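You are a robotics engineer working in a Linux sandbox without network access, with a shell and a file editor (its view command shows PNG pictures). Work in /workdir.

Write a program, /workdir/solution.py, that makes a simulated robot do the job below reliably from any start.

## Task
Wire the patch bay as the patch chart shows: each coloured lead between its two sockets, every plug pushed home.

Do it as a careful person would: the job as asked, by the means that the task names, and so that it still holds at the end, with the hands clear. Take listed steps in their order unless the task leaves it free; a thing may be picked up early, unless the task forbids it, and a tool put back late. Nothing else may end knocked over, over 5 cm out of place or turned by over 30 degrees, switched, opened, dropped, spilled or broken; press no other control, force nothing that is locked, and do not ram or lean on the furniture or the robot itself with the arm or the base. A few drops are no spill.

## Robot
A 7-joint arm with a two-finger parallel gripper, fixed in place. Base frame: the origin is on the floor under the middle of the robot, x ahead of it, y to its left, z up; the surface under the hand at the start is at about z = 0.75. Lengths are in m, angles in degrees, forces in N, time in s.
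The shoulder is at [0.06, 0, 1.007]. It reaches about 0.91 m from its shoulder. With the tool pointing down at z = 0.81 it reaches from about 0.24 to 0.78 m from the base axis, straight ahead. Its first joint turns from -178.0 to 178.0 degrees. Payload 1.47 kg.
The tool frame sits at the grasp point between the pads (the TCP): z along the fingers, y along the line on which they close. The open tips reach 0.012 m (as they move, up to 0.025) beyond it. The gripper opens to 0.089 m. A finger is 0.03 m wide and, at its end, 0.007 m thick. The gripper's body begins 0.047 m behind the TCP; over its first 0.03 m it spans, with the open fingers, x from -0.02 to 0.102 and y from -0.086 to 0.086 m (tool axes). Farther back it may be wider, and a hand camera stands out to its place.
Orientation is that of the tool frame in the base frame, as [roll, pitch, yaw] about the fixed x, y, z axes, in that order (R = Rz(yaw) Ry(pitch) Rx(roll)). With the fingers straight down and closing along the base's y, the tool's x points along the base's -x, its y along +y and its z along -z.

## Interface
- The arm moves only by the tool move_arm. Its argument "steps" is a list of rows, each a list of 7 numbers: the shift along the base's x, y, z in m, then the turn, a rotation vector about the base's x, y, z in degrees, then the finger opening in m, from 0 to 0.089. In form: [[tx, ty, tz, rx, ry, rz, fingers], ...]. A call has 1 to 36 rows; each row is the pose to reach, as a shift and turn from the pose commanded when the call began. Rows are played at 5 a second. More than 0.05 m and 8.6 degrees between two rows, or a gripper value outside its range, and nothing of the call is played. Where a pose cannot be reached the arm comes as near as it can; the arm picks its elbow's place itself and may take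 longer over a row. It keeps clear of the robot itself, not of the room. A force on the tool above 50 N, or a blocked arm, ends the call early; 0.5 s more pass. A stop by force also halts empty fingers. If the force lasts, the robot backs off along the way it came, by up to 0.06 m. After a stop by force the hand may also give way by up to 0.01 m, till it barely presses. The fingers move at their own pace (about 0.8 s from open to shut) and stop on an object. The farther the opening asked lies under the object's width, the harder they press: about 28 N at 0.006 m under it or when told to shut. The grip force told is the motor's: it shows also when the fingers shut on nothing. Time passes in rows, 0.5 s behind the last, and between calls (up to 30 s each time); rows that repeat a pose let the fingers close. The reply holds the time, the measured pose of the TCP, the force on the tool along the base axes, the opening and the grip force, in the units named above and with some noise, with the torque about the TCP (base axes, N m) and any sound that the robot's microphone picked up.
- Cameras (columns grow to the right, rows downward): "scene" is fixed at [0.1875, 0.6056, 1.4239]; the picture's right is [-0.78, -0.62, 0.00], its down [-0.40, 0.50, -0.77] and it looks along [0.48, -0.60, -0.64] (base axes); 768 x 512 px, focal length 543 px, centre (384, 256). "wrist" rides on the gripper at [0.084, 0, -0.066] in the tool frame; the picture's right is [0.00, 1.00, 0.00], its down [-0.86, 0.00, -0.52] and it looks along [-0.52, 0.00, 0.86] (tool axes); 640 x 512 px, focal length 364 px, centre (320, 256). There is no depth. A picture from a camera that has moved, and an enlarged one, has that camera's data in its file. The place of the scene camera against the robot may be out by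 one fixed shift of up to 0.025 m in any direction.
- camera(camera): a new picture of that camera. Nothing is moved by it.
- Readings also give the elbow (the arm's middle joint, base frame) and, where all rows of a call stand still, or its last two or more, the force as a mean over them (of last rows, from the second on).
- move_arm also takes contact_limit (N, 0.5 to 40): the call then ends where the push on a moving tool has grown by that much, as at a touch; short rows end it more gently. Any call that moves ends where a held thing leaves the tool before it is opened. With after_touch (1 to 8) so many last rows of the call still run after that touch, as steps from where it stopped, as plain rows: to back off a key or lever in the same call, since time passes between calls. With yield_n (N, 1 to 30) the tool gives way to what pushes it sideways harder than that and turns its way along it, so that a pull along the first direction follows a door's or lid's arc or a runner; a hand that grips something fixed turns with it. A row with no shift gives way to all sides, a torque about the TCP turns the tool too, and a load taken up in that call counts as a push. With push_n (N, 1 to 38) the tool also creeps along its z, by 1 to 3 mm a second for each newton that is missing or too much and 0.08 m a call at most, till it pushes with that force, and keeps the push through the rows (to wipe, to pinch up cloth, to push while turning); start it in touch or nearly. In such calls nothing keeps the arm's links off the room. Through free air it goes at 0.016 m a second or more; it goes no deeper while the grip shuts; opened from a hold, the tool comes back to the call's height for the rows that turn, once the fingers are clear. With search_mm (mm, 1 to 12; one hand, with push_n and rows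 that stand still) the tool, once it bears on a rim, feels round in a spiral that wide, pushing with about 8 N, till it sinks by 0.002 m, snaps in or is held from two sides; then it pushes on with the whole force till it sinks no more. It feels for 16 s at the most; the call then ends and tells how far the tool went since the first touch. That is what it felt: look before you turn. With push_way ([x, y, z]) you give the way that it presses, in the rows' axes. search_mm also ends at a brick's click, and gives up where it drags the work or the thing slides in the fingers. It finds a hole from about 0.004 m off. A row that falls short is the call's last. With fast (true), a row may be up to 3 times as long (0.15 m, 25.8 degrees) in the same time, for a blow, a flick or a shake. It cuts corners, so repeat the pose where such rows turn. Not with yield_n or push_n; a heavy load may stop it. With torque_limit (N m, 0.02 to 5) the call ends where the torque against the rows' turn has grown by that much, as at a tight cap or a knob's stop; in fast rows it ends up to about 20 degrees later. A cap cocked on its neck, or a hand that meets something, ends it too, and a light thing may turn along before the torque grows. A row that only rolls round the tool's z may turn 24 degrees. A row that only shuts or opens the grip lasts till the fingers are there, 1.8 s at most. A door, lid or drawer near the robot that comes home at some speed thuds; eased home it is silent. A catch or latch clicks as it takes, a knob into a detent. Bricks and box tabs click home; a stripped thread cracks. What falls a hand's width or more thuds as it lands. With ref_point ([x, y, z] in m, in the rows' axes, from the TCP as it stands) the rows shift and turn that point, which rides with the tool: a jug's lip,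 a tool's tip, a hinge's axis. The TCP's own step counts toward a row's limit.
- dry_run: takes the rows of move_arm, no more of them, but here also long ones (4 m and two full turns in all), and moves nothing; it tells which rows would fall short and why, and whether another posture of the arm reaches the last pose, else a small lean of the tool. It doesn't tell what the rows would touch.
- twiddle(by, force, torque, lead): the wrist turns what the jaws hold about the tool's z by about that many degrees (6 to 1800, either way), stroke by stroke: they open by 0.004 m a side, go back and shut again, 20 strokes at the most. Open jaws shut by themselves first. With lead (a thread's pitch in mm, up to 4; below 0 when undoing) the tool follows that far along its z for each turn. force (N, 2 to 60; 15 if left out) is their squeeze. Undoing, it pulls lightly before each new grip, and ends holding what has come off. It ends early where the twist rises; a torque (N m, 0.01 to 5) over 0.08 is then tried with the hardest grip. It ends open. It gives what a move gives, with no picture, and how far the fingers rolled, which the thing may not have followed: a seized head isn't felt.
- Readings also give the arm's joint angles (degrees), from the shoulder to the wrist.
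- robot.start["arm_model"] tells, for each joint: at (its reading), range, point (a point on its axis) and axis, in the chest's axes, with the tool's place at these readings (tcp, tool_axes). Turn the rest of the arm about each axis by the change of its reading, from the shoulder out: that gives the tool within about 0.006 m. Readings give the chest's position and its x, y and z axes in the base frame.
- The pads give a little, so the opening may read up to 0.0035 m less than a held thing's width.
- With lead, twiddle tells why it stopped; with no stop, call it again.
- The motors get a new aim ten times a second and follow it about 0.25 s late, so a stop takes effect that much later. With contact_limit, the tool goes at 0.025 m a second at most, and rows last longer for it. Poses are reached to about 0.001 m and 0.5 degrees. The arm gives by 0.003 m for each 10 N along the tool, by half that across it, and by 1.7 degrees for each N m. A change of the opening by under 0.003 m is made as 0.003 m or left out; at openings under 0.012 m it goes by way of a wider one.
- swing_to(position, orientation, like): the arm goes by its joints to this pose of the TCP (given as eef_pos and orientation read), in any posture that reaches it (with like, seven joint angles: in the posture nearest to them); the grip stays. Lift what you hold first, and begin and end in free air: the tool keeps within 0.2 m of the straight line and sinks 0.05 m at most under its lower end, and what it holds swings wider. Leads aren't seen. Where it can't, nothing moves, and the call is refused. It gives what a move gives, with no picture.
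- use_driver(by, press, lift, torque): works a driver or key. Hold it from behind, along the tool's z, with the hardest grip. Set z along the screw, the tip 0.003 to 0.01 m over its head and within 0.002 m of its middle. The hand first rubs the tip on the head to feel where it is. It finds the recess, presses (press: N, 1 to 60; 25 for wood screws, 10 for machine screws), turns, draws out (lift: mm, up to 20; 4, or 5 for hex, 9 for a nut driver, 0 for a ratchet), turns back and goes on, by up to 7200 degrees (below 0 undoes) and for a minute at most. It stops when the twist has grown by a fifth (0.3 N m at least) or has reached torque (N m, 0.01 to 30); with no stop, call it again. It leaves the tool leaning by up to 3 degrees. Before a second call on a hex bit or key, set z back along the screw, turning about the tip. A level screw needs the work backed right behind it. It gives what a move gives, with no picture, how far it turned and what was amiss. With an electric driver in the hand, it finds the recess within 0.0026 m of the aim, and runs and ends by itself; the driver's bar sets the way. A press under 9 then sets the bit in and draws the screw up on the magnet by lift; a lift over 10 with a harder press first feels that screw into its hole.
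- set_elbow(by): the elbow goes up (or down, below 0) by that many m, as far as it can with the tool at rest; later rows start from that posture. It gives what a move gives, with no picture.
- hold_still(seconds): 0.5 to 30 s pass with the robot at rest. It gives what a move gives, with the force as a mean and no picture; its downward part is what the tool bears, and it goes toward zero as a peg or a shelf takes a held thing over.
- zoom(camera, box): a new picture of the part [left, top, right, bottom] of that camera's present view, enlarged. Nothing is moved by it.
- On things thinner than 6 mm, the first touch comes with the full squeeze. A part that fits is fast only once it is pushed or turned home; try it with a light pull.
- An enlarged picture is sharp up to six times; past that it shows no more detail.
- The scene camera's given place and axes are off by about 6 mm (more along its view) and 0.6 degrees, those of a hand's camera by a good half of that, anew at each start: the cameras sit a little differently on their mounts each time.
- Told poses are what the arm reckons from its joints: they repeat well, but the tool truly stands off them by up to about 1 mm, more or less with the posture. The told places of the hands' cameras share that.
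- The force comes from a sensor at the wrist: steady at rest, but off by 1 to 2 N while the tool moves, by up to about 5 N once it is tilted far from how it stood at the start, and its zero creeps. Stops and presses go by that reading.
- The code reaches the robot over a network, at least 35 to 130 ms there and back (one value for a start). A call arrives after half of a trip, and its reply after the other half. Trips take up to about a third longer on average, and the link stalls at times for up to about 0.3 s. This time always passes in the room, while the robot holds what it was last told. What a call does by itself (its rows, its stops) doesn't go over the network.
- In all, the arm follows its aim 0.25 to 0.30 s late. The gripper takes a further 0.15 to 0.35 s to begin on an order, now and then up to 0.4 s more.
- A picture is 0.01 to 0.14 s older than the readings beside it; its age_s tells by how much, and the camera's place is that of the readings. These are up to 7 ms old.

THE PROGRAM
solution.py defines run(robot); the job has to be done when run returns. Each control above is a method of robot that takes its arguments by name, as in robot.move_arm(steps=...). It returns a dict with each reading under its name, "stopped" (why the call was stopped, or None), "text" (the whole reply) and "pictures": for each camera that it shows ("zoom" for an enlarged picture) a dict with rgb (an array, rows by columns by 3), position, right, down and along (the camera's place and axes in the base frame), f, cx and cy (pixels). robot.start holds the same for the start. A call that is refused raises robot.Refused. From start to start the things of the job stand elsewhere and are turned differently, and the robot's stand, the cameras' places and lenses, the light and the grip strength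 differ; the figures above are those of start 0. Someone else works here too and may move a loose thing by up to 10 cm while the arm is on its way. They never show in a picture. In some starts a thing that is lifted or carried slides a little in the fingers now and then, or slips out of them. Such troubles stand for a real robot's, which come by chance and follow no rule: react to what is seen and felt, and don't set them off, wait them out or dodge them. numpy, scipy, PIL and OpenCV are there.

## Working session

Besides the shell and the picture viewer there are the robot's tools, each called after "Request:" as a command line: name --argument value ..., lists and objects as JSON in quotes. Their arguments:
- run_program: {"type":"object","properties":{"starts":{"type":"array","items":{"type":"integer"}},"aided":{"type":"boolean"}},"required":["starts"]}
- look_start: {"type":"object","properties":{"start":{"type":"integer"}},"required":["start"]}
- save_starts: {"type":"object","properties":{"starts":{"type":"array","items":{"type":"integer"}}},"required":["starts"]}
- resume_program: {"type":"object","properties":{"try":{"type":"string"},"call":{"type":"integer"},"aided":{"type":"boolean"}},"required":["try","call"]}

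Start 0 reads:
time_s: 0.0
eef_pos: [0.3893, 0.0424, 1.0917]
orientation: [-179.9, 0.1, -179.9]
contact_force: [0.0, 0.0, 0.0]
moment: [0.0, 0.0, 0.0]
grip_width: 0.0888
grasp_force: 0.0
joint angles: [76.3, -46.8, -43.2, 120.8, -30.3, 96.1, -140.1]
elbow: [0.0499, -0.1908, 1.235]
chest position: [0.0002, 0.0, 1.007]
chest axes: [[1.0, 0.0, 0.0], [0.0, 1.0, 0.0], [0.0, 0.0, 1.0]]
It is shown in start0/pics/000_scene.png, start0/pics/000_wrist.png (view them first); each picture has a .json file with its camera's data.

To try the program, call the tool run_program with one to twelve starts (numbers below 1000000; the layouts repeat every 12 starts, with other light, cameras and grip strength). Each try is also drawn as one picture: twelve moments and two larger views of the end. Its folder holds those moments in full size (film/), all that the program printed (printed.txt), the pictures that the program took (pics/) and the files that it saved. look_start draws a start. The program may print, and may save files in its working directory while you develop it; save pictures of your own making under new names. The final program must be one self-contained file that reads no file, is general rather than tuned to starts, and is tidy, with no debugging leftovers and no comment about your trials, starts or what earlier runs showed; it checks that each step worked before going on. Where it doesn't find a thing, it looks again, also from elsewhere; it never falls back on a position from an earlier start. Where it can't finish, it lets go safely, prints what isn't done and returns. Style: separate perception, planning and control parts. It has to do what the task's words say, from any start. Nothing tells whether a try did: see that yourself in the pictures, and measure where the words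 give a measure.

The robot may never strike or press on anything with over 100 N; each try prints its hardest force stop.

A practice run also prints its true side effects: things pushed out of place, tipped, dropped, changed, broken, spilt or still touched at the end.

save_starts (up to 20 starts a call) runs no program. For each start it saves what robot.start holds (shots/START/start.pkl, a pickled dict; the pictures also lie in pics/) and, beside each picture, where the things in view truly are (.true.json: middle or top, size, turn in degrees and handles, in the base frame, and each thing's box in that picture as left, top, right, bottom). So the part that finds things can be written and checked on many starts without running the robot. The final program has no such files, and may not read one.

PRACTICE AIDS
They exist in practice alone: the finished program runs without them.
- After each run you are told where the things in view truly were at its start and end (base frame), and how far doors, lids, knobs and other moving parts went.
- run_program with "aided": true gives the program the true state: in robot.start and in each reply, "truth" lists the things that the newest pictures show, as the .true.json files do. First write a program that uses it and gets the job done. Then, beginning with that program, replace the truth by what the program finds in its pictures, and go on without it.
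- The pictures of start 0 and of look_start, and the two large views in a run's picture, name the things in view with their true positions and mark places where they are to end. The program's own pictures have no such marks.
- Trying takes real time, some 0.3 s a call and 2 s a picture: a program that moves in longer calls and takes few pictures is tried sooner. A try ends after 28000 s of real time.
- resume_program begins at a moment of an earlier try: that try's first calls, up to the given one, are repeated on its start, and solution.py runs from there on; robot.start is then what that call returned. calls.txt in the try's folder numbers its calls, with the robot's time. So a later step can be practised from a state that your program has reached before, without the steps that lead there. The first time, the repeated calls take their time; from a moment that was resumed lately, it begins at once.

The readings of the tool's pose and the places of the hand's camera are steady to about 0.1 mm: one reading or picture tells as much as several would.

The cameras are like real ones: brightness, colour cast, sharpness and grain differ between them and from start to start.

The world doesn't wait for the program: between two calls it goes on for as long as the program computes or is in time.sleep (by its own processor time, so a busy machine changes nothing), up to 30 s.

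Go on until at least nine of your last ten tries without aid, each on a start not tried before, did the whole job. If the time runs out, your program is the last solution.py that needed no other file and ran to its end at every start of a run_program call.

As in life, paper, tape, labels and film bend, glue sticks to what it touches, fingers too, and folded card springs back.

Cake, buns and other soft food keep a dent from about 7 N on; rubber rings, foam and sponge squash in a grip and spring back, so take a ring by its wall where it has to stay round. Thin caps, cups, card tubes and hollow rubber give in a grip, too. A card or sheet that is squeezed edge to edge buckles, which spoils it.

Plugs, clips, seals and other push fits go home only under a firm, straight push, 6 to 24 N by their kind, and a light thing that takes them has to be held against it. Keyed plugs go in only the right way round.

```bash
cd /workdir; ls -laR . | head -50; cat start0/pics/*.json; nproc; free -g; python3 -c "import cv2, scipy, numpy; print(cv2.__version__, scipy.__version__, numpy.__version__)"
```

```text
.:
total 16
drwxr-xr-x  4 agent agent 4096 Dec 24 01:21 .
drwxr-xr-x 22 root  root  4096 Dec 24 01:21 ..
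drwxr-xr-x  2 agent agent 4096 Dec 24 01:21 pics
drwxr-xr-x  3 agent agent 4096 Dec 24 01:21 start0

./pics:
total 8
drwxr-xr-x 2 agent agent 4096 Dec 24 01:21 .
drwxr-xr-x 4 agent agent 4096 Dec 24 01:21 ..

./start0:
total 12
drwxr-xr-x 3 agent agent 4096 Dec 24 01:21 .
drwxr-xr-x 4 agent agent 4096 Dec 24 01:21 ..
drwxr-xr-x 2 agent agent 4096 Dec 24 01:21 pics

./start0/pics:
total 948
drwxr-xr-x 2 agent agent   4096 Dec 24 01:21 .
drwxr-xr-x 3 agent agent   4096 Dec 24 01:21 ..
-rw-r--r-- 1 agent agent    198 Jan  1  1970 000_scene.json
-rw-r--r-- 1 agent agent 574224 Jan  1  1970 000_scene.png
-rw-r--r-- 1 agent agent    193 Jan  1  1970 000_wrist.json
-rw-r--r-- 1 agent agent 373028 Jan  1  1970 000_wrist.png
{"position": [0.1875, 0.6056, 1.4239], "right": [-0.7815, -0.6239, 0.0], "down": [-0.4011, 0.5025, -0.7659], "along": [0.4778, -0.5986, -0.643], "f": 543.2, "cx": 384.0, "cy": 256.0, "age_s": 0.029}{"position": [0.3049, 0.041, 1.1567], "right": [-0.0017, 1.0, -0.002], "down": [0.855, 0.0025, 0.5188], "along": [0.5188, -0.0009, -0.855], "f": 364.3, "cx": 320.0, "cy": 256.0, "age_s": 0.026}2
               total        used        free      shared  buff/cache   available
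Mem:               3           0           3           0           0           3
Swap:              0           0           0
4.12.0 1.16.1 2.3.5
```

View /workdir/start0/pics/000_scene.png

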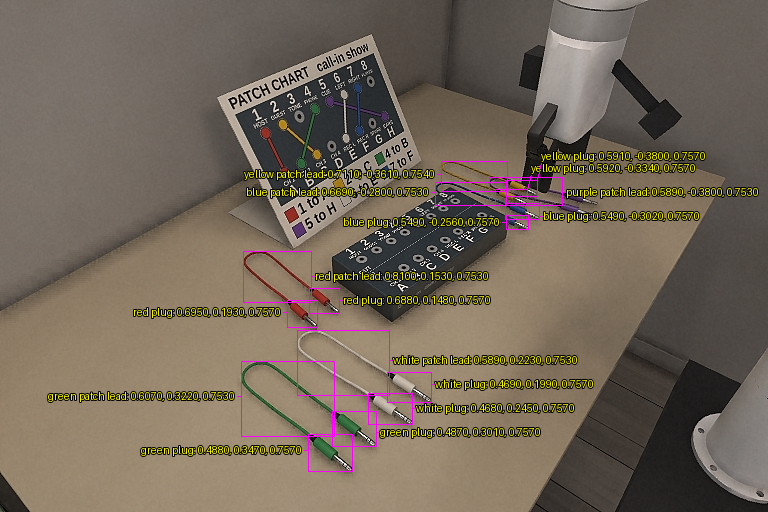

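View /workdir/start0/pics/000_wrist.png

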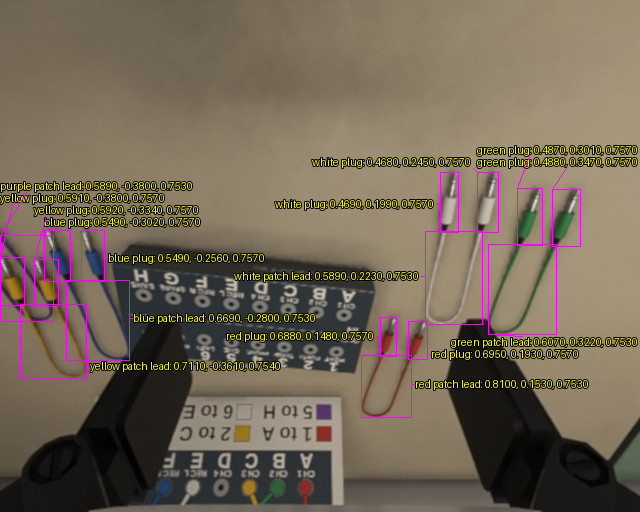

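Request:
save_starts --starts '[0,1,2,3,4,5,6,7,8,9,10,11,12,13,14,15,16,17,18,19]'

```text
shots/0: start.pkl, pics/000_scene.true.json, pics/000_wrist.true.json
shots/1: start.pkl, pics/000_scene.true.json, pics/000_wrist.true.json
shots/2: start.pkl, pics/000_scene.true.json, pics/000_wrist.true.json
shots/3: start.pkl, pics/000_scene.true.json, pics/000_wrist.true.json
shots/4: start.pkl, pics/000_scene.true.json, pics/000_wrist.true.json
shots/5: start.pkl, pics/000_scene.true.json, pics/000_wrist.true.json
shots/6: start.pkl, pics/000_scene.true.json, pics/000_wrist.true.json
shots/7: start.pkl, pics/000_scene.true.json, pics/000_wrist.true.json
shots/8: start.pkl, pics/000_scene.true.json, pics/000_wrist.true.json
shots/9: start.pkl, pics/000_scene.true.json, pics/000_wrist.true.json
shots/10: start.pkl, pics/000_scene.true.json, pics/000_wrist.true.json
shots/11: start.pkl, pics/000_scene.true.json, pics/000_wrist.true.json
shots/12: start.pkl, pics/000_scene.true.json, pics/000_wrist.true.json
shots/13: start.pkl, pics/000_scene.true.json, pics/000_wrist.true.json
shots/14: start.pkl, pics/000_scene.true.json, pics/000_wrist.true.json
shots/15: start.pkl, pics/000_scene.true.json, pics/000_wrist.true.json
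shots/16: start.pkl, pics/000_scene.true.json, pics/000_wrist.true.json
shots/17: start.pkl, pics/000_scene.true.json, pics/000_wrist.true.json
shots/18: start.pkl, pics/000_scene.true.json, pics/000_wrist.true.json
shots/19: start.pkl, pics/000_scene.true.json, pics/000_wrist.true.json
```

```bash
cd /workdir; ls -R shots/0; cat shots/0/pics/000_scene.true.json; echo; python3 -c "
import pickle
s=pickle.load(open('shots/0/start.pkl','rb'))
for k,v in s.items():
    if k!='pictures': print(k,v)
for k,v in s['pictures'].items(): print(k,{a:(b if a!='rgb' else b.shape) for a,b in v.items()})
"
```

```text
shots/0:
pics
start.pkl

shots/0/pics:
000_scene.json
000_scene.png
000_scene.true.json
000_wrist.json
000_wrist.png
000_wrist.true.json
{"time_s": 0.0, "things": [{"name": "green patch lead", "centre": [0.607, 0.322, 0.753], "corners": [[0.675, 0.337, 0.752], [0.524, 0.347, 0.757], [0.523, 0.301, 0.757], [0.675, 0.304, 0.752]], "top_z": 0.757, "box": [241, 361, 334, 436]}, {"name": "green plug", "centre": [0.488, 0.347, 0.757], "size": [0.014, 0.014, 0.076], "yaw": -91.0, "tilt": 90, "foot_top_z": [0.75, 0.764], "box": [308, 434, 352, 471]}, {"name": "green plug", "centre": [0.487, 0.301, 0.757], "size": [0.014, 0.014, 0.076], "yaw": -91.0, "tilt": 90, "foot_top_z": [0.75, 0.764], "box": [332, 411, 376, 446]}, {"name": "white patch lead", "centre": [0.589, 0.223, 0.753], "corners": [[0.656, 0.241, 0.752], [0.504, 0.246, 0.757], [0.505, 0.2, 0.757], [0.656, 0.207, 0.752]], "top_z": 0.757, "box": [297, 330, 389, 395]}, {"name": "white plug", "centre": [0.468, 0.245, 0.757], "size": [0.014, 0.014, 0.076], "yaw": -89.0, "tilt": 90, "foot_top_z": [0.75, 0.764], "box": [368, 393, 412, 424]}, {"name": "white plug", "centre": [0.469, 0.199, 0.757], "size": [0.014, 0.014, 0.076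], "yaw": -89.0, "tilt": 90, "foot_top_z": [0.75, 0.764], "box": [387, 372, 431, 402]}, {"name": "red patch lead", "centre": [0.81, 0.153, 0.753], "corners": [[0.73, 0.188, 0.757], [0.724, 0.143, 0.757], [0.874, 0.127, 0.752], [0.879, 0.16, 0.752]], "top_z": 0.757, "box": [243, 251, 311, 302]}, {"name": "red plug", "centre": [0.695, 0.193, 0.757], "size": [0.014, 0.014, 0.076], "yaw": -98.0, "tilt": 90, "foot_top_z": [0.75, 0.764], "box": [287, 300, 317, 327]}, {"name": "red plug", "centre": [0.688, 0.148, 0.757], "size": [0.014, 0.014, 0.076], "yaw": -98.0, "tilt": 90, "foot_top_z": [0.75, 0.764], "box": [309, 288, 339, 313]}, {"name": "blue patch lead", "centre": [0.669, -0.28, 0.753], "corners": [[0.737, -0.263, 0.752], [0.585, -0.256, 0.757], [0.585, -0.302, 0.757], [0.736, -0.296, 0.752]], "top_z": 0.757, "box": [435, 182, 506, 205]}, {"name": "blue plug", "centre": [0.549, -0.256, 0.757], "size": [0.014, 0.014, 0.076], "yaw": -90.0, "tilt": 90, "foot_top_z": [0.75, 0.764], "box": [506, 215, 528, 229]}, {"name": "blue plug", "centre": [0.549, -0.302, 0.757], "size": [0.014, 0.014, 0.076], "yaw": -90.0, "tilt": 90, "foot_top_z": [0.75, 0.764], "box": [505, 203, 539, 219]}, {"name": "yellow patch lead", "centre": [0.711, -0.361, 0.754], "corners": [[0.628, -0.335, 0.757], [0.627, -0.381, 0.758], [0.778, -0.38, 0.752], [0.779, -0.347, 0.752]], "top_z": 0.758, "box": [441, 161, 507, 191]}, {"name": "yellow plug", "centre": [0.592, -0.334, 0.757], "size": [0.014, 0.014, 0.076], "yaw": -92.0, "tilt": 90, "foot_top_z": [0.75, 0.764], "box": [495, 189, 527, 205]}, {"name": "yellow plug", "centre": [0.591, -0.38, 0.757], "size": [0.014, 0.014, 0.076], "yaw": -92.0, "tilt": 89, "foot_top_z": [0.75, 0.765], "box": [506, 180, 537, 196]}, {"name": "purple patch lead", "centre":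 [0.589, -0.38, 0.753], "corners": [[0.653, -0.353, 0.752], [0.502, -0.37, 0.757], [0.509, -0.416, 0.757], [0.658, -0.386, 0.752]], "top_z": 0.757, "box": [489, 177, 562, 205]}]}
stopped None
text time_s: 0.0
eef_pos: [0.3893, 0.0424, 1.0917]
orientation: [-179.9, 0.1, -179.9]
contact_force: [0.0, 0.0, 0.0]
moment: [0.0, 0.0, 0.0]
grip_width: 0.0888
grasp_force: 0.0
joint angles: [76.3, -46.8, -43.2, 120.8, -30.3, 96.1, -140.1]
elbow: [0.0499, -0.1908, 1.235]
chest position: [0.0002, 0.0, 1.007]
chest axes: [[1.0, 0.0, 0.0], [0.0, 1.0, 0.0], [0.0, 0.0, 1.0]]
time_s 0.0
eef_pos [0.3893, 0.0424, 1.0917]
orientation [-179.9, 0.1, -179.9]
contact_force [0.0, 0.0, 0.0]
moment [0.0, 0.0, 0.0]
grip_width 0.0888
grasp_force 0.0
joint angles [76.3, -46.8, -43.2, 120.8, -30.3, 96.1, -140.1]
elbow [0.0499, -0.1908, 1.235]
chest position [0.0002, 0.0, 1.007]
chest axes [[1.0, 0.0, 0.0], [0.0, 1.0, 0.0], [0.0, 0.0, 1.0]]
arm_model {'at': [76.29, -46.84, -43.2, 120.79, -30.25, 96.11, -140.07], 'range': [[-175.0, 175.0], [-116.0, 118.0], [-175.0, 175.0], [-3.0, 181.0], [-175.0, 175.0], [-95.0, 178.0], [-175.0, 175.0]], 'point': [[0.06, 0.0, 0.0], [0.06, 0.0, 0.0], [0.0093, -0.2076, 0.2004], [0.0505, -0.1907, 0.2283], [0.3308, -0.0061, 0.3315], [0.3308, -0.0061, 0.3315], [0.3891, 0.0426, 0.2345]], 'axis': [[0.0, 0.0, 1.0], [-0.9715, 0.2371, 0.0], [-0.1729, -0.7087, 0.684], [-0.5971, 0.6277, 0.4994], [0.7614, 0.6395, 0.1066], [-0.643, 0.7659, -0.0018], [0.0012, -0.0013, -1.0]], 'slides': [False, False, False, False, False, False, False], 'tcp': [0.3893, 0.0424, 0.0847], 'tool_axes': [[-1.0, -0.0014, -0.0012], [-0.0014, 1.0, -0.0013], [0.0012, -0.0013, -1.0]]}
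scene {'position': array([0.1875, 0.6056, 1.4239]), 'right': array([-0.7815, -0.6239,  0.    ]), 'down': array([-0.4011,  0.5025, -0.7659]), 'along': array([ 0.4778, -0.5986, -0.643 ]), 'f': 543.2, 'cx': 384.0, 'cy': 256.0, 'age_s': 0.029, 'rgb': (512, 768, 3)}
wrist {'position': array([0.3049, 0.041 , 1.1567]), 'right': array([-0.0017,  1.    , -0.002 ]), 'down': array([0.855 , 0.0025, 0.5188]), 'along': array([ 0.5188, -0.0009, -0.855 ]), 'f': 364.3, 'cx': 320.0, 'cy': 256.0, 'age_s': 0.026, 'rgb': (512, 640, 3)}
```

```bash
cd /workdir; mkdir -p tmp; python3 -c "
import cv2,numpy as np
for n,rng in enumerate([range(0,6),range(6,12)]):
    ims=[cv2.imread(f'shots/{i}/pics/000_scene.png') for i in rng]
    cv2.imwrite(f'tmp/sc{n}.png',np.vstack([np.hstack(ims[i:i+2]) for i in (0,2,4)]))
"; pip list 2>/dev/null; fc-list | head
```

```text
bash: fc-list: command not found
```

View /workdir/tmp/sc0.png

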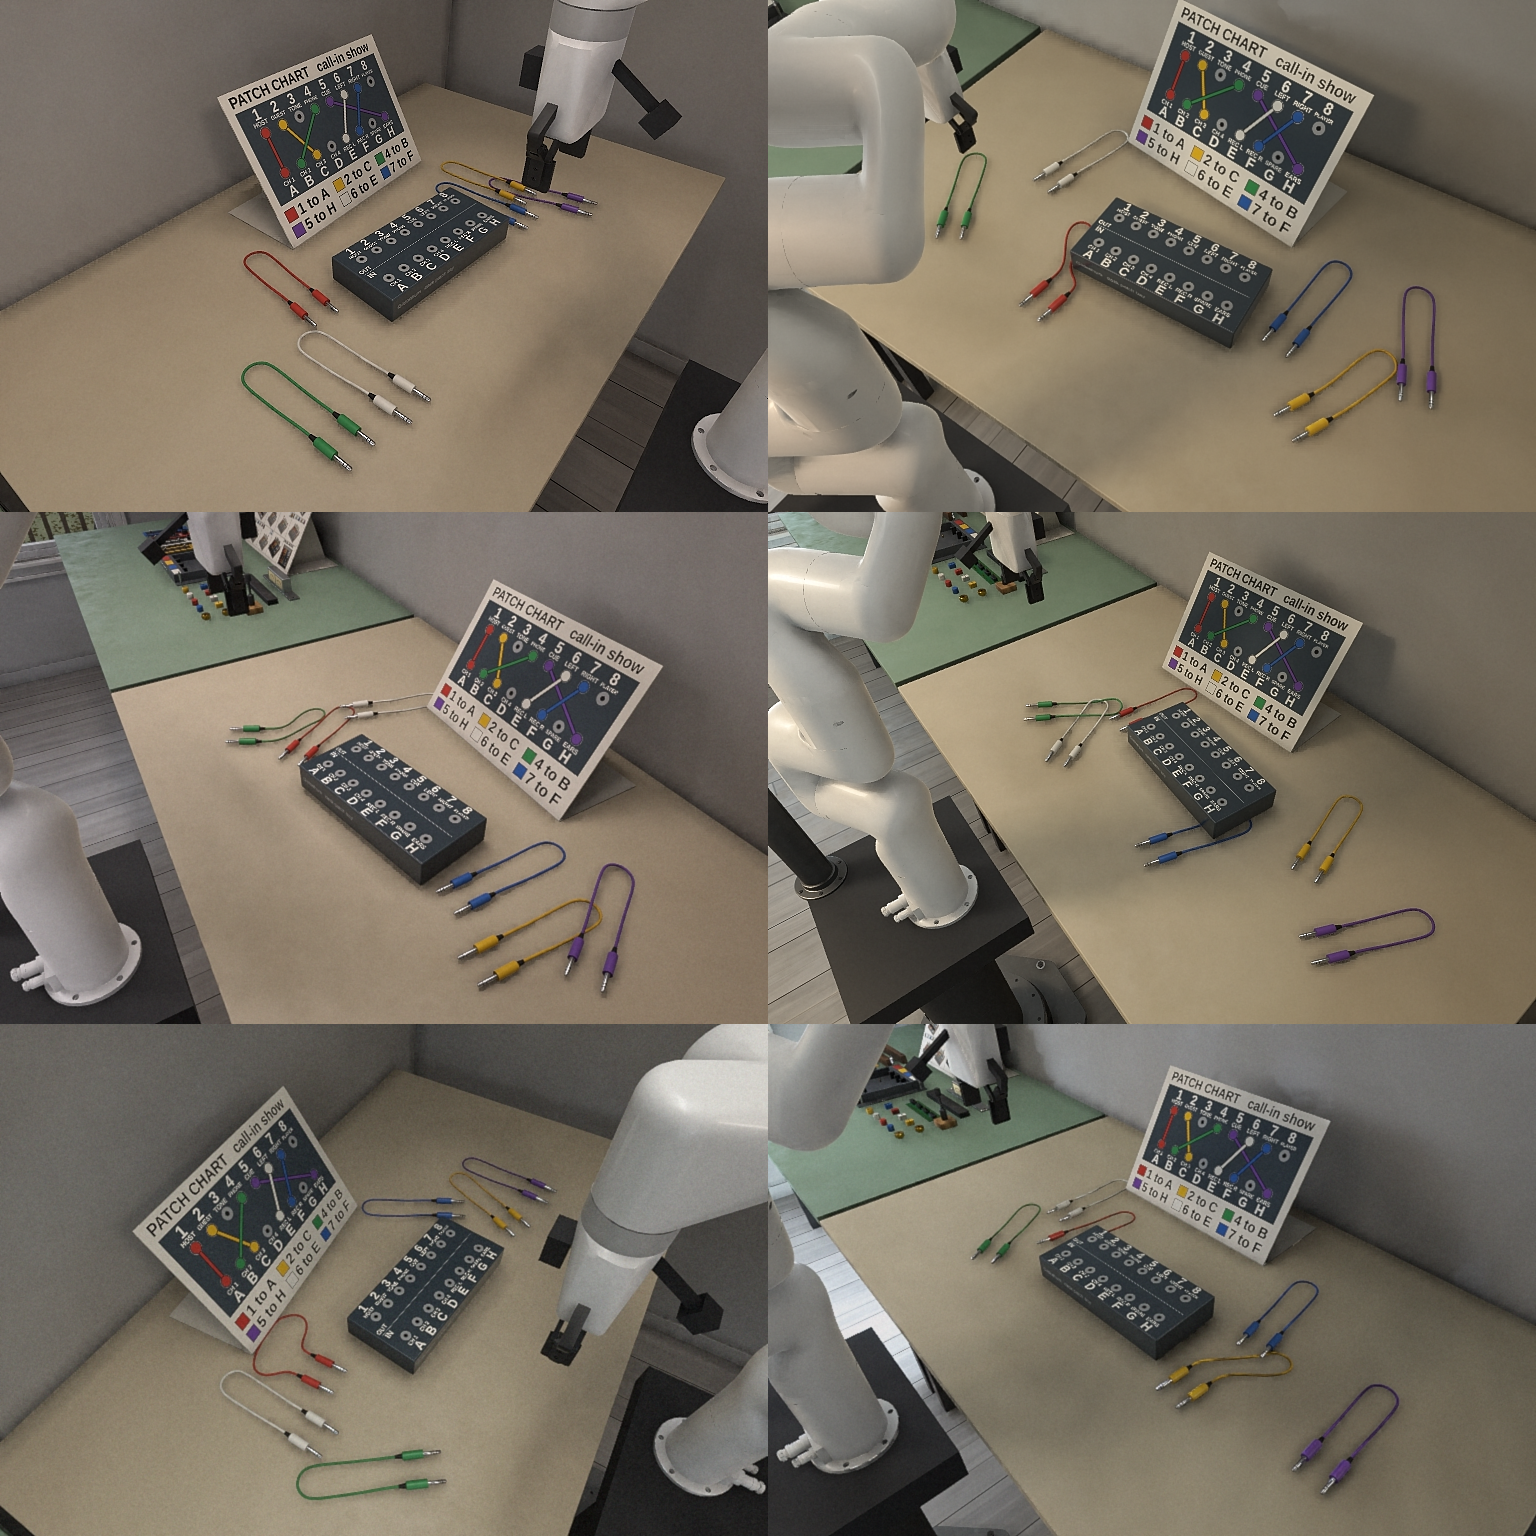

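View /workdir/tmp/sc1.png

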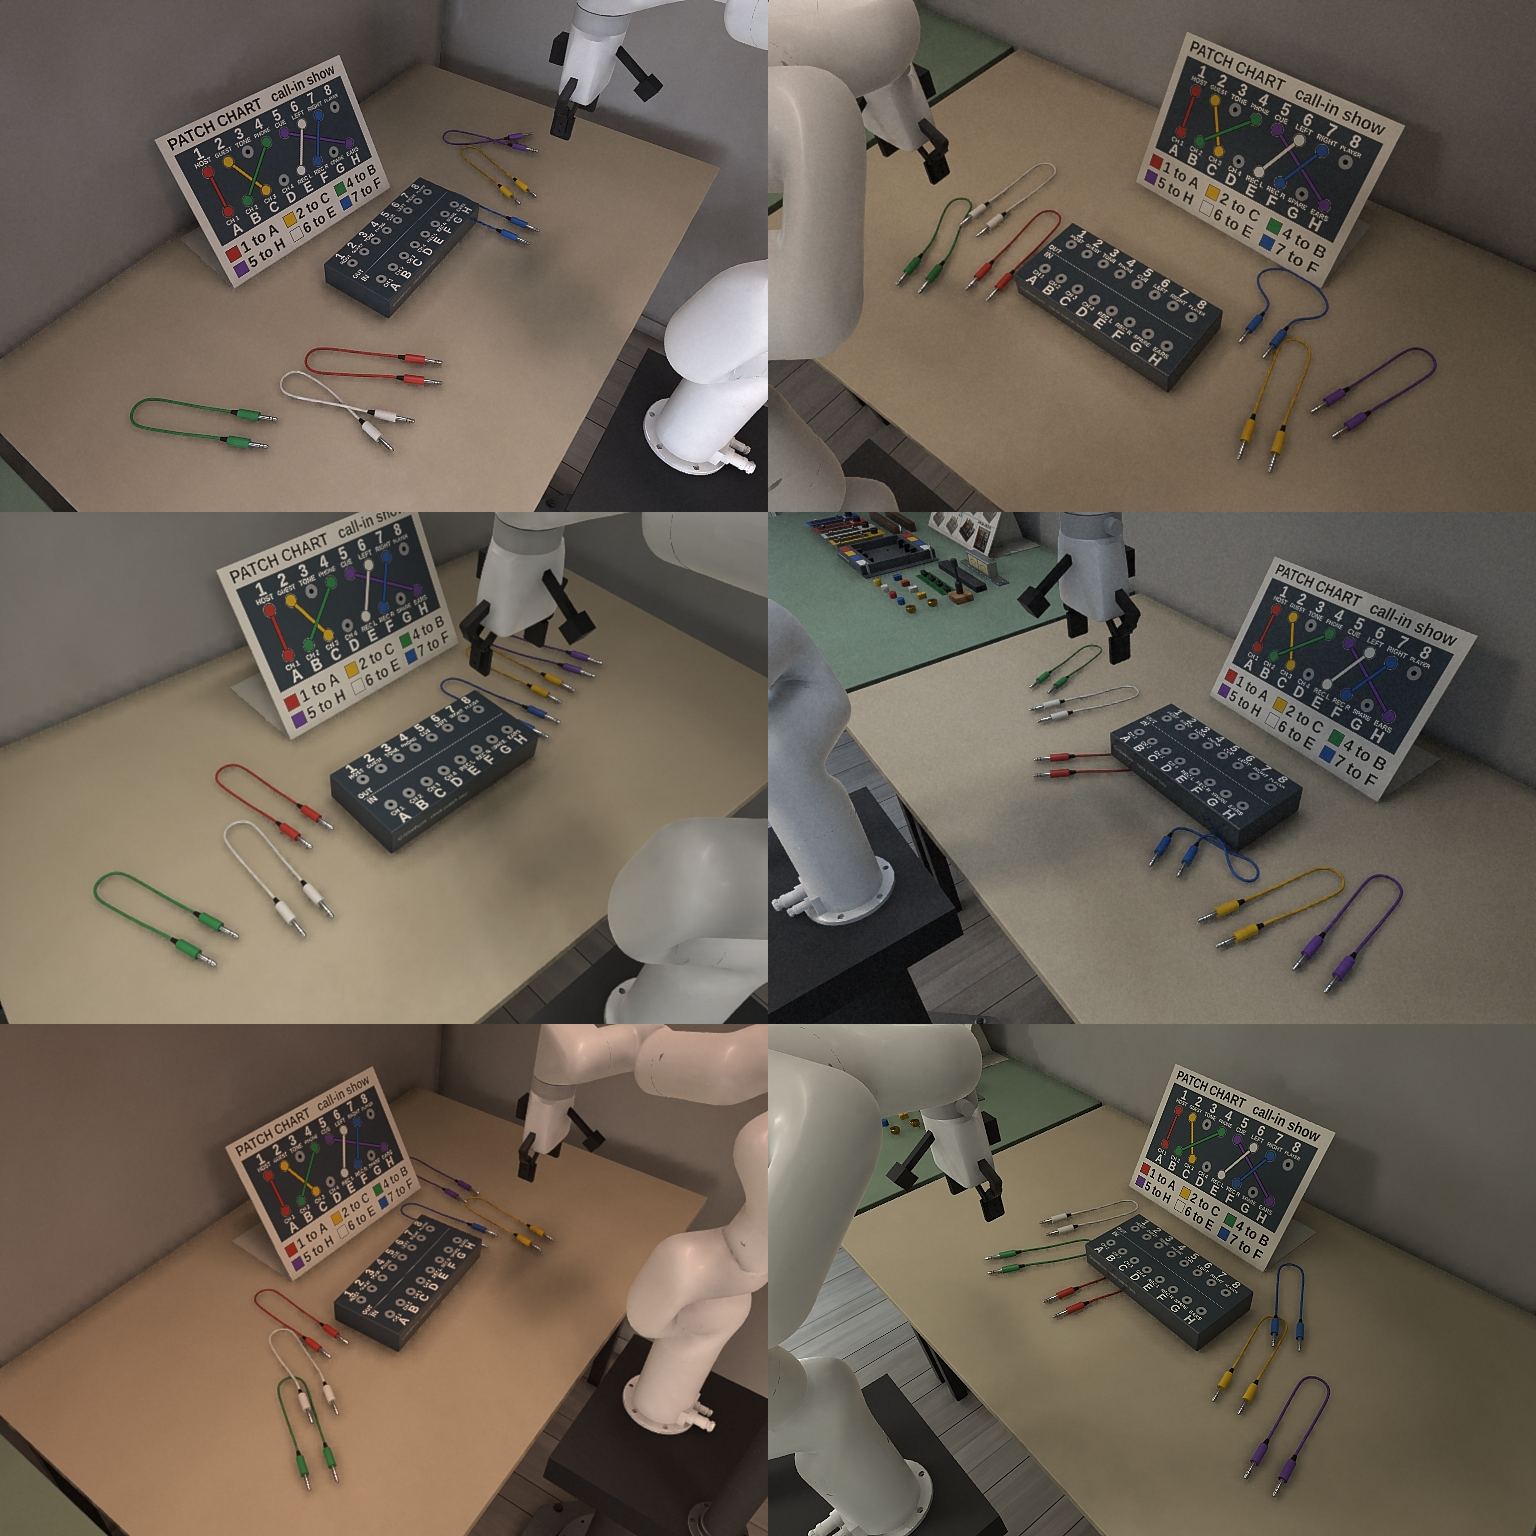

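```bash
cd /workdir; python3 -c "
import json,pickle
for i in range(20):
    s=pickle.load(open(f'shots/{i}/start.pkl','rb'))
    print(i,s['eef_pos'],s['orientation'],s['chest position'],s['joint angles'],s['pictures']['scene']['position'],s['pictures']['scene']['f'],s['pictures']['wrist']['f'])
    seen=set()
    for c in ('scene','wrist'):
        for t in json.load(open(f'shots/{i}/pics/000_{c}.true.json'))['things']:
            if 'lead' in t['name']: continue
            k=(t['name'],tuple(t['centre']),t.get('yaw'),t.get('tilt'))
            seen.add(k)
    if i<13: print('   ',' '.join(f'{k[0][:3]}({k[1][0]:.2f},{k[1][1]:.2f},{k[1][2]:.3f},{k[2]:.0f})' for k in sorted(seen)))
"
python3 -c "
import cv2,numpy as np
ims=[cv2.imread(f'shots/{i}/pics/000_wrist.png') for i in (1,3,4,9,10,11)]
cv2.imwrite(f'tmp/w.png',np.vstack([np.hstack(ims[i:i+2]) for i in (0,2,4)]))
"
```

```text
0 [0.3893, 0.0424, 1.0917] [-179.9, 0.1, -179.9] [0.0002, 0.0, 1.007] [76.3, -46.8, -43.2, 120.8, -30.3, 96.1, -140.1] [0.1875 0.6056 1.4239] 543.2 364.3
    blu(0.55,-0.30,0.757,-90) blu(0.55,-0.26,0.757,-90) gre(0.49,0.30,0.757,-91) gre(0.49,0.35,0.757,-91) red(0.69,0.15,0.757,-98) red(0.69,0.19,0.757,-98) whi(0.47,0.24,0.757,-89) whi(0.47,0.20,0.757,-89) yel(0.59,-0.38,0.757,-92) yel(0.59,-0.33,0.757,-92)
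1 [0.4455, 0.2948, 1.0245] [-180.0, 0.0, 180.0] [0.0001, -0.0002, 1.0069] [34.3, 1.3, 3.2, 105.9, -0.1, 72.8, -142.5] [ 0.0208 -0.3748  1.6812] 628.0 364.3
    blu(0.57,-0.29,0.757,-97) blu(0.58,-0.25,0.757,-97) gre(0.43,0.39,0.757,-60) gre(0.46,0.35,0.757,-60) red(0.41,0.09,0.757,-97) red(0.41,0.13,0.757,-97) whi(0.64,0.26,0.757,-102) whi(0.65,0.30,0.757,-102) yel(0.45,-0.37,0.757,-118) yel(0.47,-0.33,0.757,-118)
2 [0.3988, 0.2622, 1.1095] [-180.0, 0.0, -180.0] [0.0001, -0.0, 1.007] [38.2, -9.1, -0.4, 103.4, -0.1, 85.8, -142.3] [ 0.1777 -0.6009  1.4546] 570.8 364.3
    blu(0.57,-0.14,0.757,-90) blu(0.57,-0.19,0.757,-90) gre(0.41,0.38,0.757,-119) gre(0.43,0.42,0.757,-119) red(0.48,0.31,0.757,-57) red(0.50,0.27,0.757,-57) whi(0.66,0.34,0.757,-104) whi(0.67,0.39,0.757,-104) yel(0.53,-0.30,0.757,-91) yel(0.54,-0.25,0.757,-91)
3 [0.446, 0.29, 1.0871] [-180.0, 0.0, -180.0] [0.0001, 0.0, 1.007] [33.8, 1.0, 3.2, 96.1, -0.1, 82.9, -143.1] [ 0.0678 -0.6059  1.5883] 526.7 364.3
    blu(0.41,-0.19,0.757,-106) blu(0.43,-0.14,0.757,-106) gre(0.42,0.30,0.757,-122) gre(0.45,0.34,0.757,-123) red(0.59,0.14,0.757,-94) red(0.59,0.19,0.757,-94) whi(0.40,0.18,0.757,-58) whi(0.42,0.14,0.757,-61) yel(0.62,-0.34,0.757,-75) yel(0.63,-0.38,0.757,-75)
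4 [0.3344, 0.1334, 1.1191] [179.9, 0.0, -180.0] [0.0001, -0.0001, 1.0071] [61.8, -36.6, -23.3, 120.9, -13.6, 93.2, -138.2] [0.345  0.4917 1.5934] 511.9 364.3
    blu(0.64,-0.27,0.757,-62) blu(0.67,-0.31,0.757,-62) gre(0.42,0.27,0.757,-53) gre(0.45,0.23,0.757,-53) red(0.66,0.22,0.757,-86) red(0.66,0.17,0.757,-86) whi(0.61,0.27,0.757,-91) whi(0.61,0.32,0.757,-91) yel(0.51,-0.34,0.757,-114) yel(0.53,-0.30,0.757,-114)
5 [0.4575, 0.1855, 1.0839] [180.0, 0.0, -180.0] [-0.0, 0.0001, 1.007] [97.6, -19.3, -61.4, 105.7, -17.0, 84.1, -140.5] [ 0.0655 -0.6511  1.4478] 539.5 364.3
    blu(0.65,-0.27,0.757,-81) blu(0.66,-0.31,0.757,-81) gre(0.42,0.27,0.757,-60) gre(0.44,0.23,0.757,-60) red(0.55,0.16,0.757,-96) red(0.55,0.20,0.757,-96) whi(0.64,0.29,0.757,-86) whi(0.64,0.25,0.757,-86) yel(0.48,-0.30,0.757,-92) yel(0.48,-0.25,0.757,-92)
6 [0.4175, -0.1995, 1.0801] [180.0, 0.0, -180.0] [0.0001, 0.0, 1.0071] [-43.7, -13.8, 12.7, 112.5, 3.0, 81.0, 148.1] [0.1865 0.6208 1.6016] 589.3 364.3
    blu(0.48,-0.22,0.757,-88) blu(0.48,-0.27,0.757,-88) gre(0.60,0.42,0.757,-64) gre(0.62,0.38,0.757,-64) red(0.45,0.17,0.757,-62) red(0.47,0.14,0.757,-63) whi(0.45,0.25,0.757,113) whi(0.45,0.29,0.759,79) yel(0.53,-0.38,0.757,-111) yel(0.55,-0.34,0.757,-114)
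7 [0.4394, 0.3036, 1.0425] [-180.0, 0.0, 180.0] [-0.0001, -0.0001, 1.0071] [36.4, 1.2, 2.3, 103.1, -0.1, 75.7, -141.3] [ 0.0719 -0.357   1.6385] 630.9 364.3
    blu(0.65,-0.20,0.757,-94) blu(0.65,-0.15,0.757,-94) gre(0.41,0.40,0.757,-77) gre(0.42,0.36,0.757,-77) red(0.47,0.29,0.757,-85) red(0.47,0.24,0.757,-85) whi(0.57,0.36,0.757,-91) whi(0.57,0.40,0.757,-91) yel(0.48,-0.24,0.757,-78) yel(0.49,-0.29,0.757,-78)
8 [0.456, -0.0796, 1.046] [-180.0, 0.0, -180.0] [0.0001, -0.0001, 1.007] [-40.1, -16.3, 25.1, 119.1, 7.0, 75.9, 162.3] [-1.1000e-03  4.5780e-01  1.5644e+00] 659.5 364.3
    blu(0.52,-0.26,0.757,-74) blu(0.54,-0.30,0.757,-74) gre(0.49,0.41,0.757,-67) gre(0.51,0.36,0.757,-67) red(0.57,0.20,0.757,-77) red(0.58,0.15,0.757,-77) whi(0.46,0.28,0.757,-88) whi(0.46,0.23,0.757,-88) yel(0.57,-0.35,0.757,-81) yel(0.58,-0.39,0.757,-81)
9 [0.4611, -0.0979, 1.0522] [-180.0, 0.0, 180.0] [-0.0001, 0.0001, 1.007] [-40.1, -14.2, 23.3, 116.4, 5.7, 76.7, 161.2] [ 0.0101 -0.7384  1.458 ] 605.2 364.3
    blu(0.45,-0.24,0.757,-67) blu(0.47,-0.29,0.757,-67) gre(0.58,0.30,0.757,-68) gre(0.60,0.26,0.757,-68) red(0.43,0.01,0.757,-122) red(0.45,0.05,0.757,-122) whi(0.53,0.16,0.757,-103) whi(0.54,0.21,0.757,-103) yel(0.43,-0.43,0.757,-103) yel(0.44,-0.39,0.757,-103)
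10 [0.4341, -0.16, 1.009] [-180.0, 0.0, 180.0] [-0.0001, -0.0001, 1.0069] [-43.0, -14.1, 18.0, 124.0, 4.6, 69.5, 152.8] [-0.0128  0.8856  1.7726] 703.4 364.3
    blu(0.55,-0.15,0.757,-85) blu(0.55,-0.20,0.757,-85) gre(0.44,0.45,0.757,-123) gre(0.46,0.49,0.757,-123) red(0.61,0.24,0.757,-95) red(0.62,0.28,0.757,-95) whi(0.52,0.35,0.757,-121) whi(0.54,0.40,0.757,-121) yel(0.45,-0.27,0.757,-99) yel(0.45,-0.22,0.757,-99)
11 [0.389, 0.17, 1.0234] [-179.9, -0.1, -180.0] [-0.0001, -0.0, 1.007] [65.6, -25.2, -32.1, 128.0, -13.6, 74.3, -140.2] [ 0.0909 -0.4852  1.5109] 522.7 364.3
    blu(0.71,-0.22,0.757,-59) blu(0.73,-0.26,0.757,-59) gre(0.45,0.27,0.757,-117) gre(0.47,0.31,0.757,-117) red(0.48,0.09,0.757,-104) red(0.49,0.14,0.757,-104) whi(0.61,0.29,0.757,-110) whi(0.63,0.33,0.757,-110) yel(0.55,-0.22,0.757,-77) yel(0.56,-0.27,0.757,-77)
12 [0.4017, -0.2272, 1.1121] [179.9, 0.0, 179.8] [0.0001, 0.0, 1.0069] [-41.1, -12.7, 6.4, 106.4, 1.5, 86.2, 145.2] [0.1633 0.5968 1.4179] 551.2 364.3
    blu(0.55,-0.30,0.757,-90) blu(0.55,-0.26,0.757,-90) gre(0.49,0.30,0.757,-91) gre(0.49,0.35,0.757,-91) red(0.69,0.15,0.757,-98) red(0.69,0.19,0.757,-98) whi(0.47,0.24,0.757,-89) whi(0.47,0.20,0.757,-89) yel(0.59,-0.38,0.757,-92) yel(0.59,-0.33,0.757,-92)
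13 [0.4462, 0.1564, 1.0389] [-180.0, 0.0, 179.9] [-0.0001, 0.0002, 1.0069] [92.4, -26.9, -58.1, 116.9, -23.0, 79.0, -138.0] [ 0.1066 -0.6545  1.5396] 581.4 364.3
14 [0.2773, 0.2333, 1.0189] [179.9, 0.1, 179.7] [-0.0002, 0.0001, 1.007] [46.0, -31.5, 0.9, 137.4, 0.5, 74.0, -133.1] [0.1818 0.6563 1.951 ] 680.3 364.3
15 [0.4034, -0.1311, 1.0375] [180.0, 0.0, 179.9] [-0.0001, 0.0001, 1.0071] [-98.4, -48.4, 54.1, 123.9, 37.3, 89.7, 123.9] [0.1031 0.6317 1.4031] 586.4 364.3
16 [0.4452, 0.261, 1.0122] [180.0, 0.0, 180.0] [-0.0001, 0.0, 1.007] [34.2, -2.3, -0.1, 112.0, 0.0, 70.3, -145.9] [ 0.3969 -0.5692  1.6436] 438.7 364.3
17 [0.3732, -0.3233, 1.0717] [179.8, -0.1, -180.0] [-0.0, -0.0, 1.0071] [-44.7, -5.5, -1.2, 105.8, 0.0, 79.9, 134.1] [0.208  0.3972 1.6164] 539.4 364.3
18 [0.4164, -0.2017, 1.0579] [-180.0, 0.0, 180.0] [0.0, -0.0, 1.007] [-39.0, -13.7, 8.4, 116.2, 2.0, 77.4, 148.7] [0.1622 0.6809 1.5188] 611.5 364.3
19 [0.4747, 0.2447, 1.1151] [180.0, 0.1, -179.9] [0.0001, -0.0001, 1.007] [23.3, 1.4, 7.4, 91.0, -0.3, 87.5, -149.3] [ 0.2644 -0.4526  1.6739] 498.8 364.3
```

View /workdir/tmp/w.png

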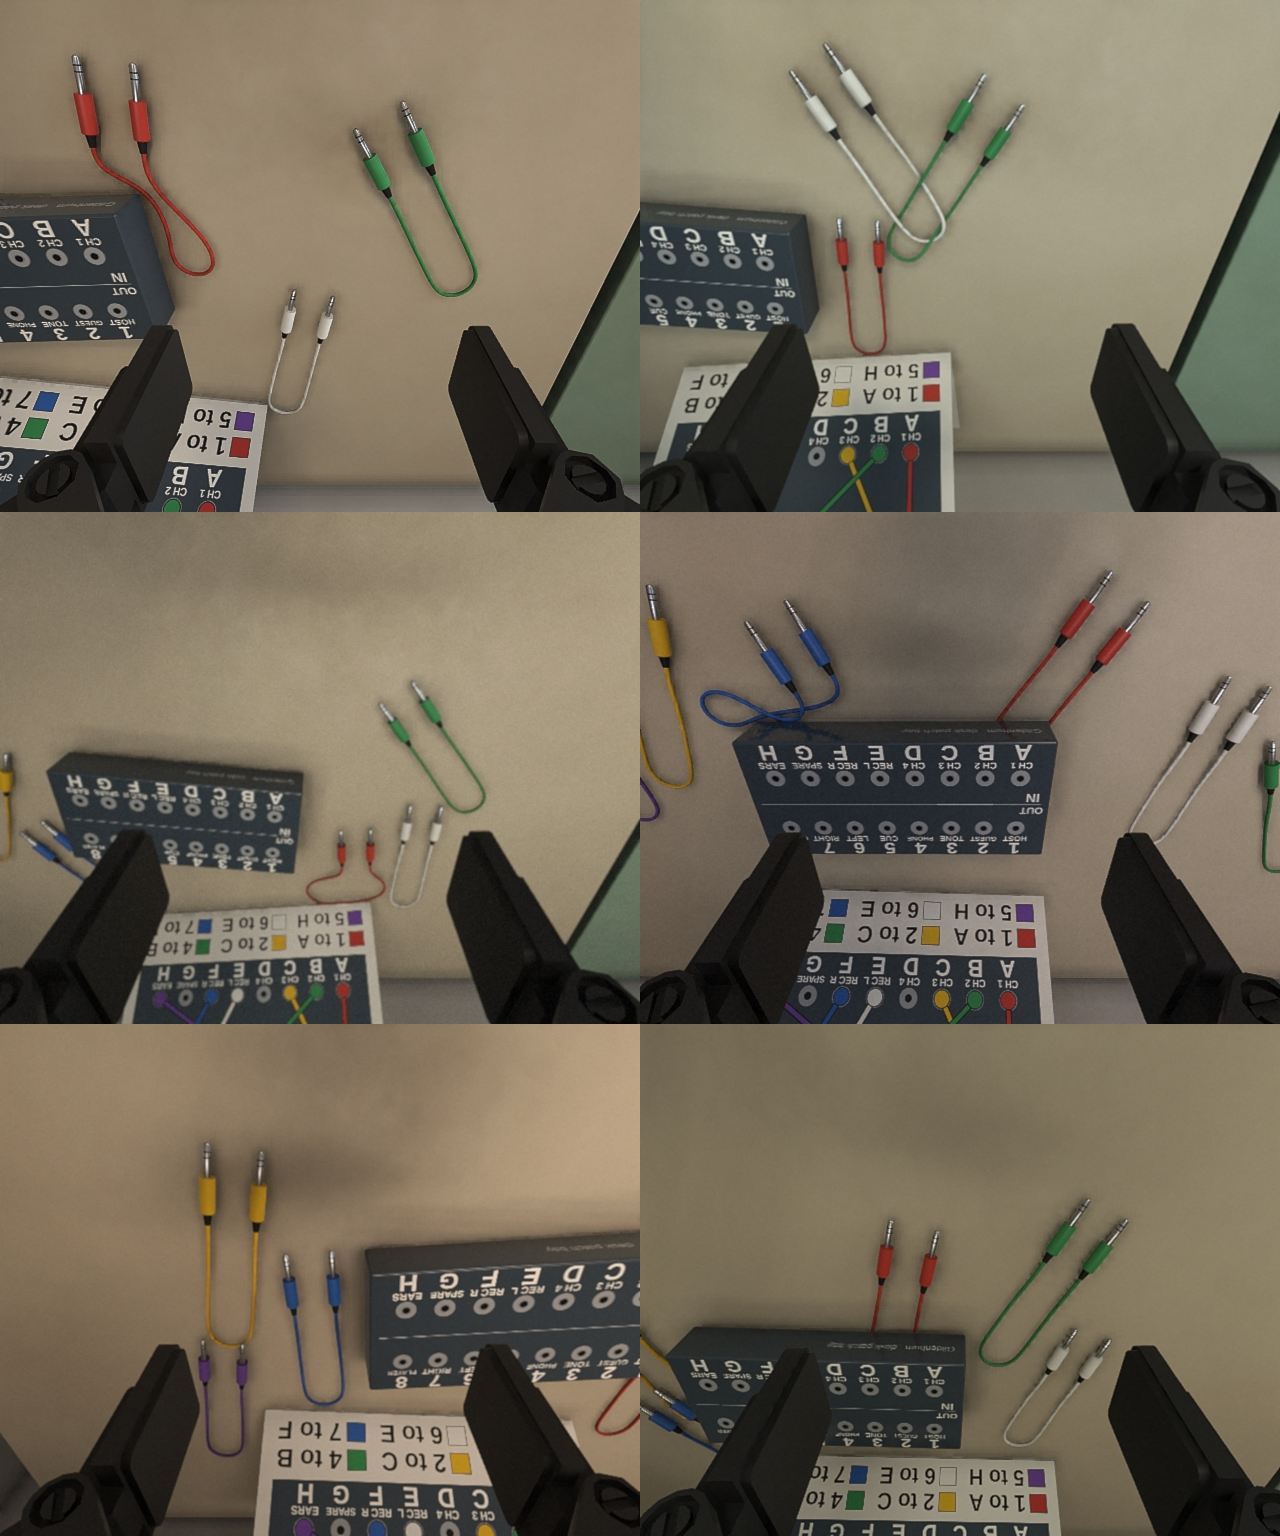

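```bash
cd /workdir; mkdir -p dev; cat > dev/base.py <<'EOF'
import numpy as np, cv2, pickle, time, os
from scipy.spatial.transform import Rotation as Rot

def R_of(o): return Rot.from_euler('xyz', o, degrees=True).as_matrix()
def rz(d): return Rot.from_euler('z', d, degrees=True).as_matrix()
def ry(d): return Rot.from_euler('y', d, degrees=True).as_matrix()
def rx(d): return Rot.from_euler('x', d, degrees=True).as_matrix()
DOWN = np.diag([-1., 1., -1.])

class Arm:
    def __init__(s, robot):
        s.r = robot; s.last = robot.start
        s.p = np.array(s.last['eef_pos']); s.R = R_of(s.last['orientation']); s.g = min(0.089, s.last['grip_width'])
        if s.last['grasp_force'] > 5: s.g = 0.0
        s.n = 0
    def go(s, p=None, R=None, g=None, step=0.04, ang=8, hold=0, **kw):
        p = s.p if p is None else np.array(p, float); R = s.R if R is None else R; g = s.g if g is None else g
        rv = Rot.from_matrix(R @ s.R.T).as_rotvec(degrees=True); d = p - s.p
        n = max(1, int(np.ceil(max(np.linalg.norm(d) / step, np.linalg.norm(rv) / ang))))
        if n + hold > 36:
            s.go(s.p + d / 2, Rot.from_rotvec(rv / 2, degrees=True).as_matrix() @ s.R, g, step, ang, 0, **kw)
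            return s.go(p, R, g, step, ang, hold, **kw)
        rows = [[*(d * k / n), *(rv * k / n), g] for k in range(1, n + 1)]
        rows += [rows[-1]] * hold
        s.last = s.r.move_arm(steps=[[float(v) for v in r] for r in rows], **kw)
        s.p, s.R, s.g = p, R, g
        if s.last['stopped'] or kw.get('push_n') or np.linalg.norm(np.array(s.last['eef_pos'])-p)>0.01:
            print('STOP', s.last['text'])
            s.p = np.array(s.last['eef_pos']); s.R = R_of(s.last['orientation'])
        return s.last
    def pic(s, cam='wrist', box=None, name=None):
        r = s.r.camera(camera=cam) if box is None else s.r.zoom(camera=cam, box=[int(b) for b in box])
        pc = list(r['pictures'].values())[0]
        pc['eef_pos'] = s.last['eef_pos']; pc['orientation'] = s.last['orientation']; pc['truth'] = r.get('truth')
        s.n += 1
        pickle.dump(pc, open(f'p{s.n:03d}_{name or cam}.pkl', 'wb'))
        return pc
    def zoom_at(s, X, half=0.1, cam='scene', name=None):
        c = s.scene if cam == 'scene' else None
        d = np.array(X) - c['position']; z = d @ c['along']
        u = c['cx'] + c['f'] * (d @ c['right']) / z; v = c['cy'] + c['f'] * (d @ c['down']) / z; h = c['f'] * half / z
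        u = np.clip(u, 1.5*h, 768-1.5*h); v = np.clip(v, h, 512-h)
        return s.pic(cam, [u - 1.5*h, v - h, u + 1.5*h, v + h], name)
EOF
cat > dev/e1.py <<'EOF'
def run(robot):
    a = Arm(robot); a.scene = robot.start['pictures']['scene']
    print(os.getcwd(), os.listdir('.'))
    print(robot.start.get('truth'))
    t=time.time()
    r = a.go([0.55, 0, 1.05], ry(31) @ DOWN); print(r['text'], r.keys(), r['pictures'].keys(), time.time()-t)
    a.pic()
    r = a.go([0.68, -0.05, 1.0], ry(31) @ DOWN); print(r['text'])
    a.pic(); a.pic(box=[160,128,480,384])
    print(robot.camera(camera='wrist')['text'])
    r = a.go([0.55, -0.03, 1.0], ry(-20) @ DOWN); a.pic()
    r = a.go([0.42, 0.2, 0.95], DOWN, g=0.022, hold=4); a.pic(); a.zoom_at(a.p+[0,0,0.08],0.15)
    az = np.degrees(np.arctan2(0.2-a.scene['position'][1], 0.42-a.scene['position'][0]))
    r = a.go([0.42, 0.3, 1.15], DOWN, g=0.022); a.zoom_at(a.p+[0,0,0.05],0.1)
    r = a.go([0.47, 0.245, 0.80], DOWN); a.pic()
    print(robot.dry_run(steps=[[0.3,0,0,0,45,0,0.02]]))
    print(time.time()-t)
EOF
cat dev/base.py dev/e1.py > solution.py
```

```text
(no output)
```

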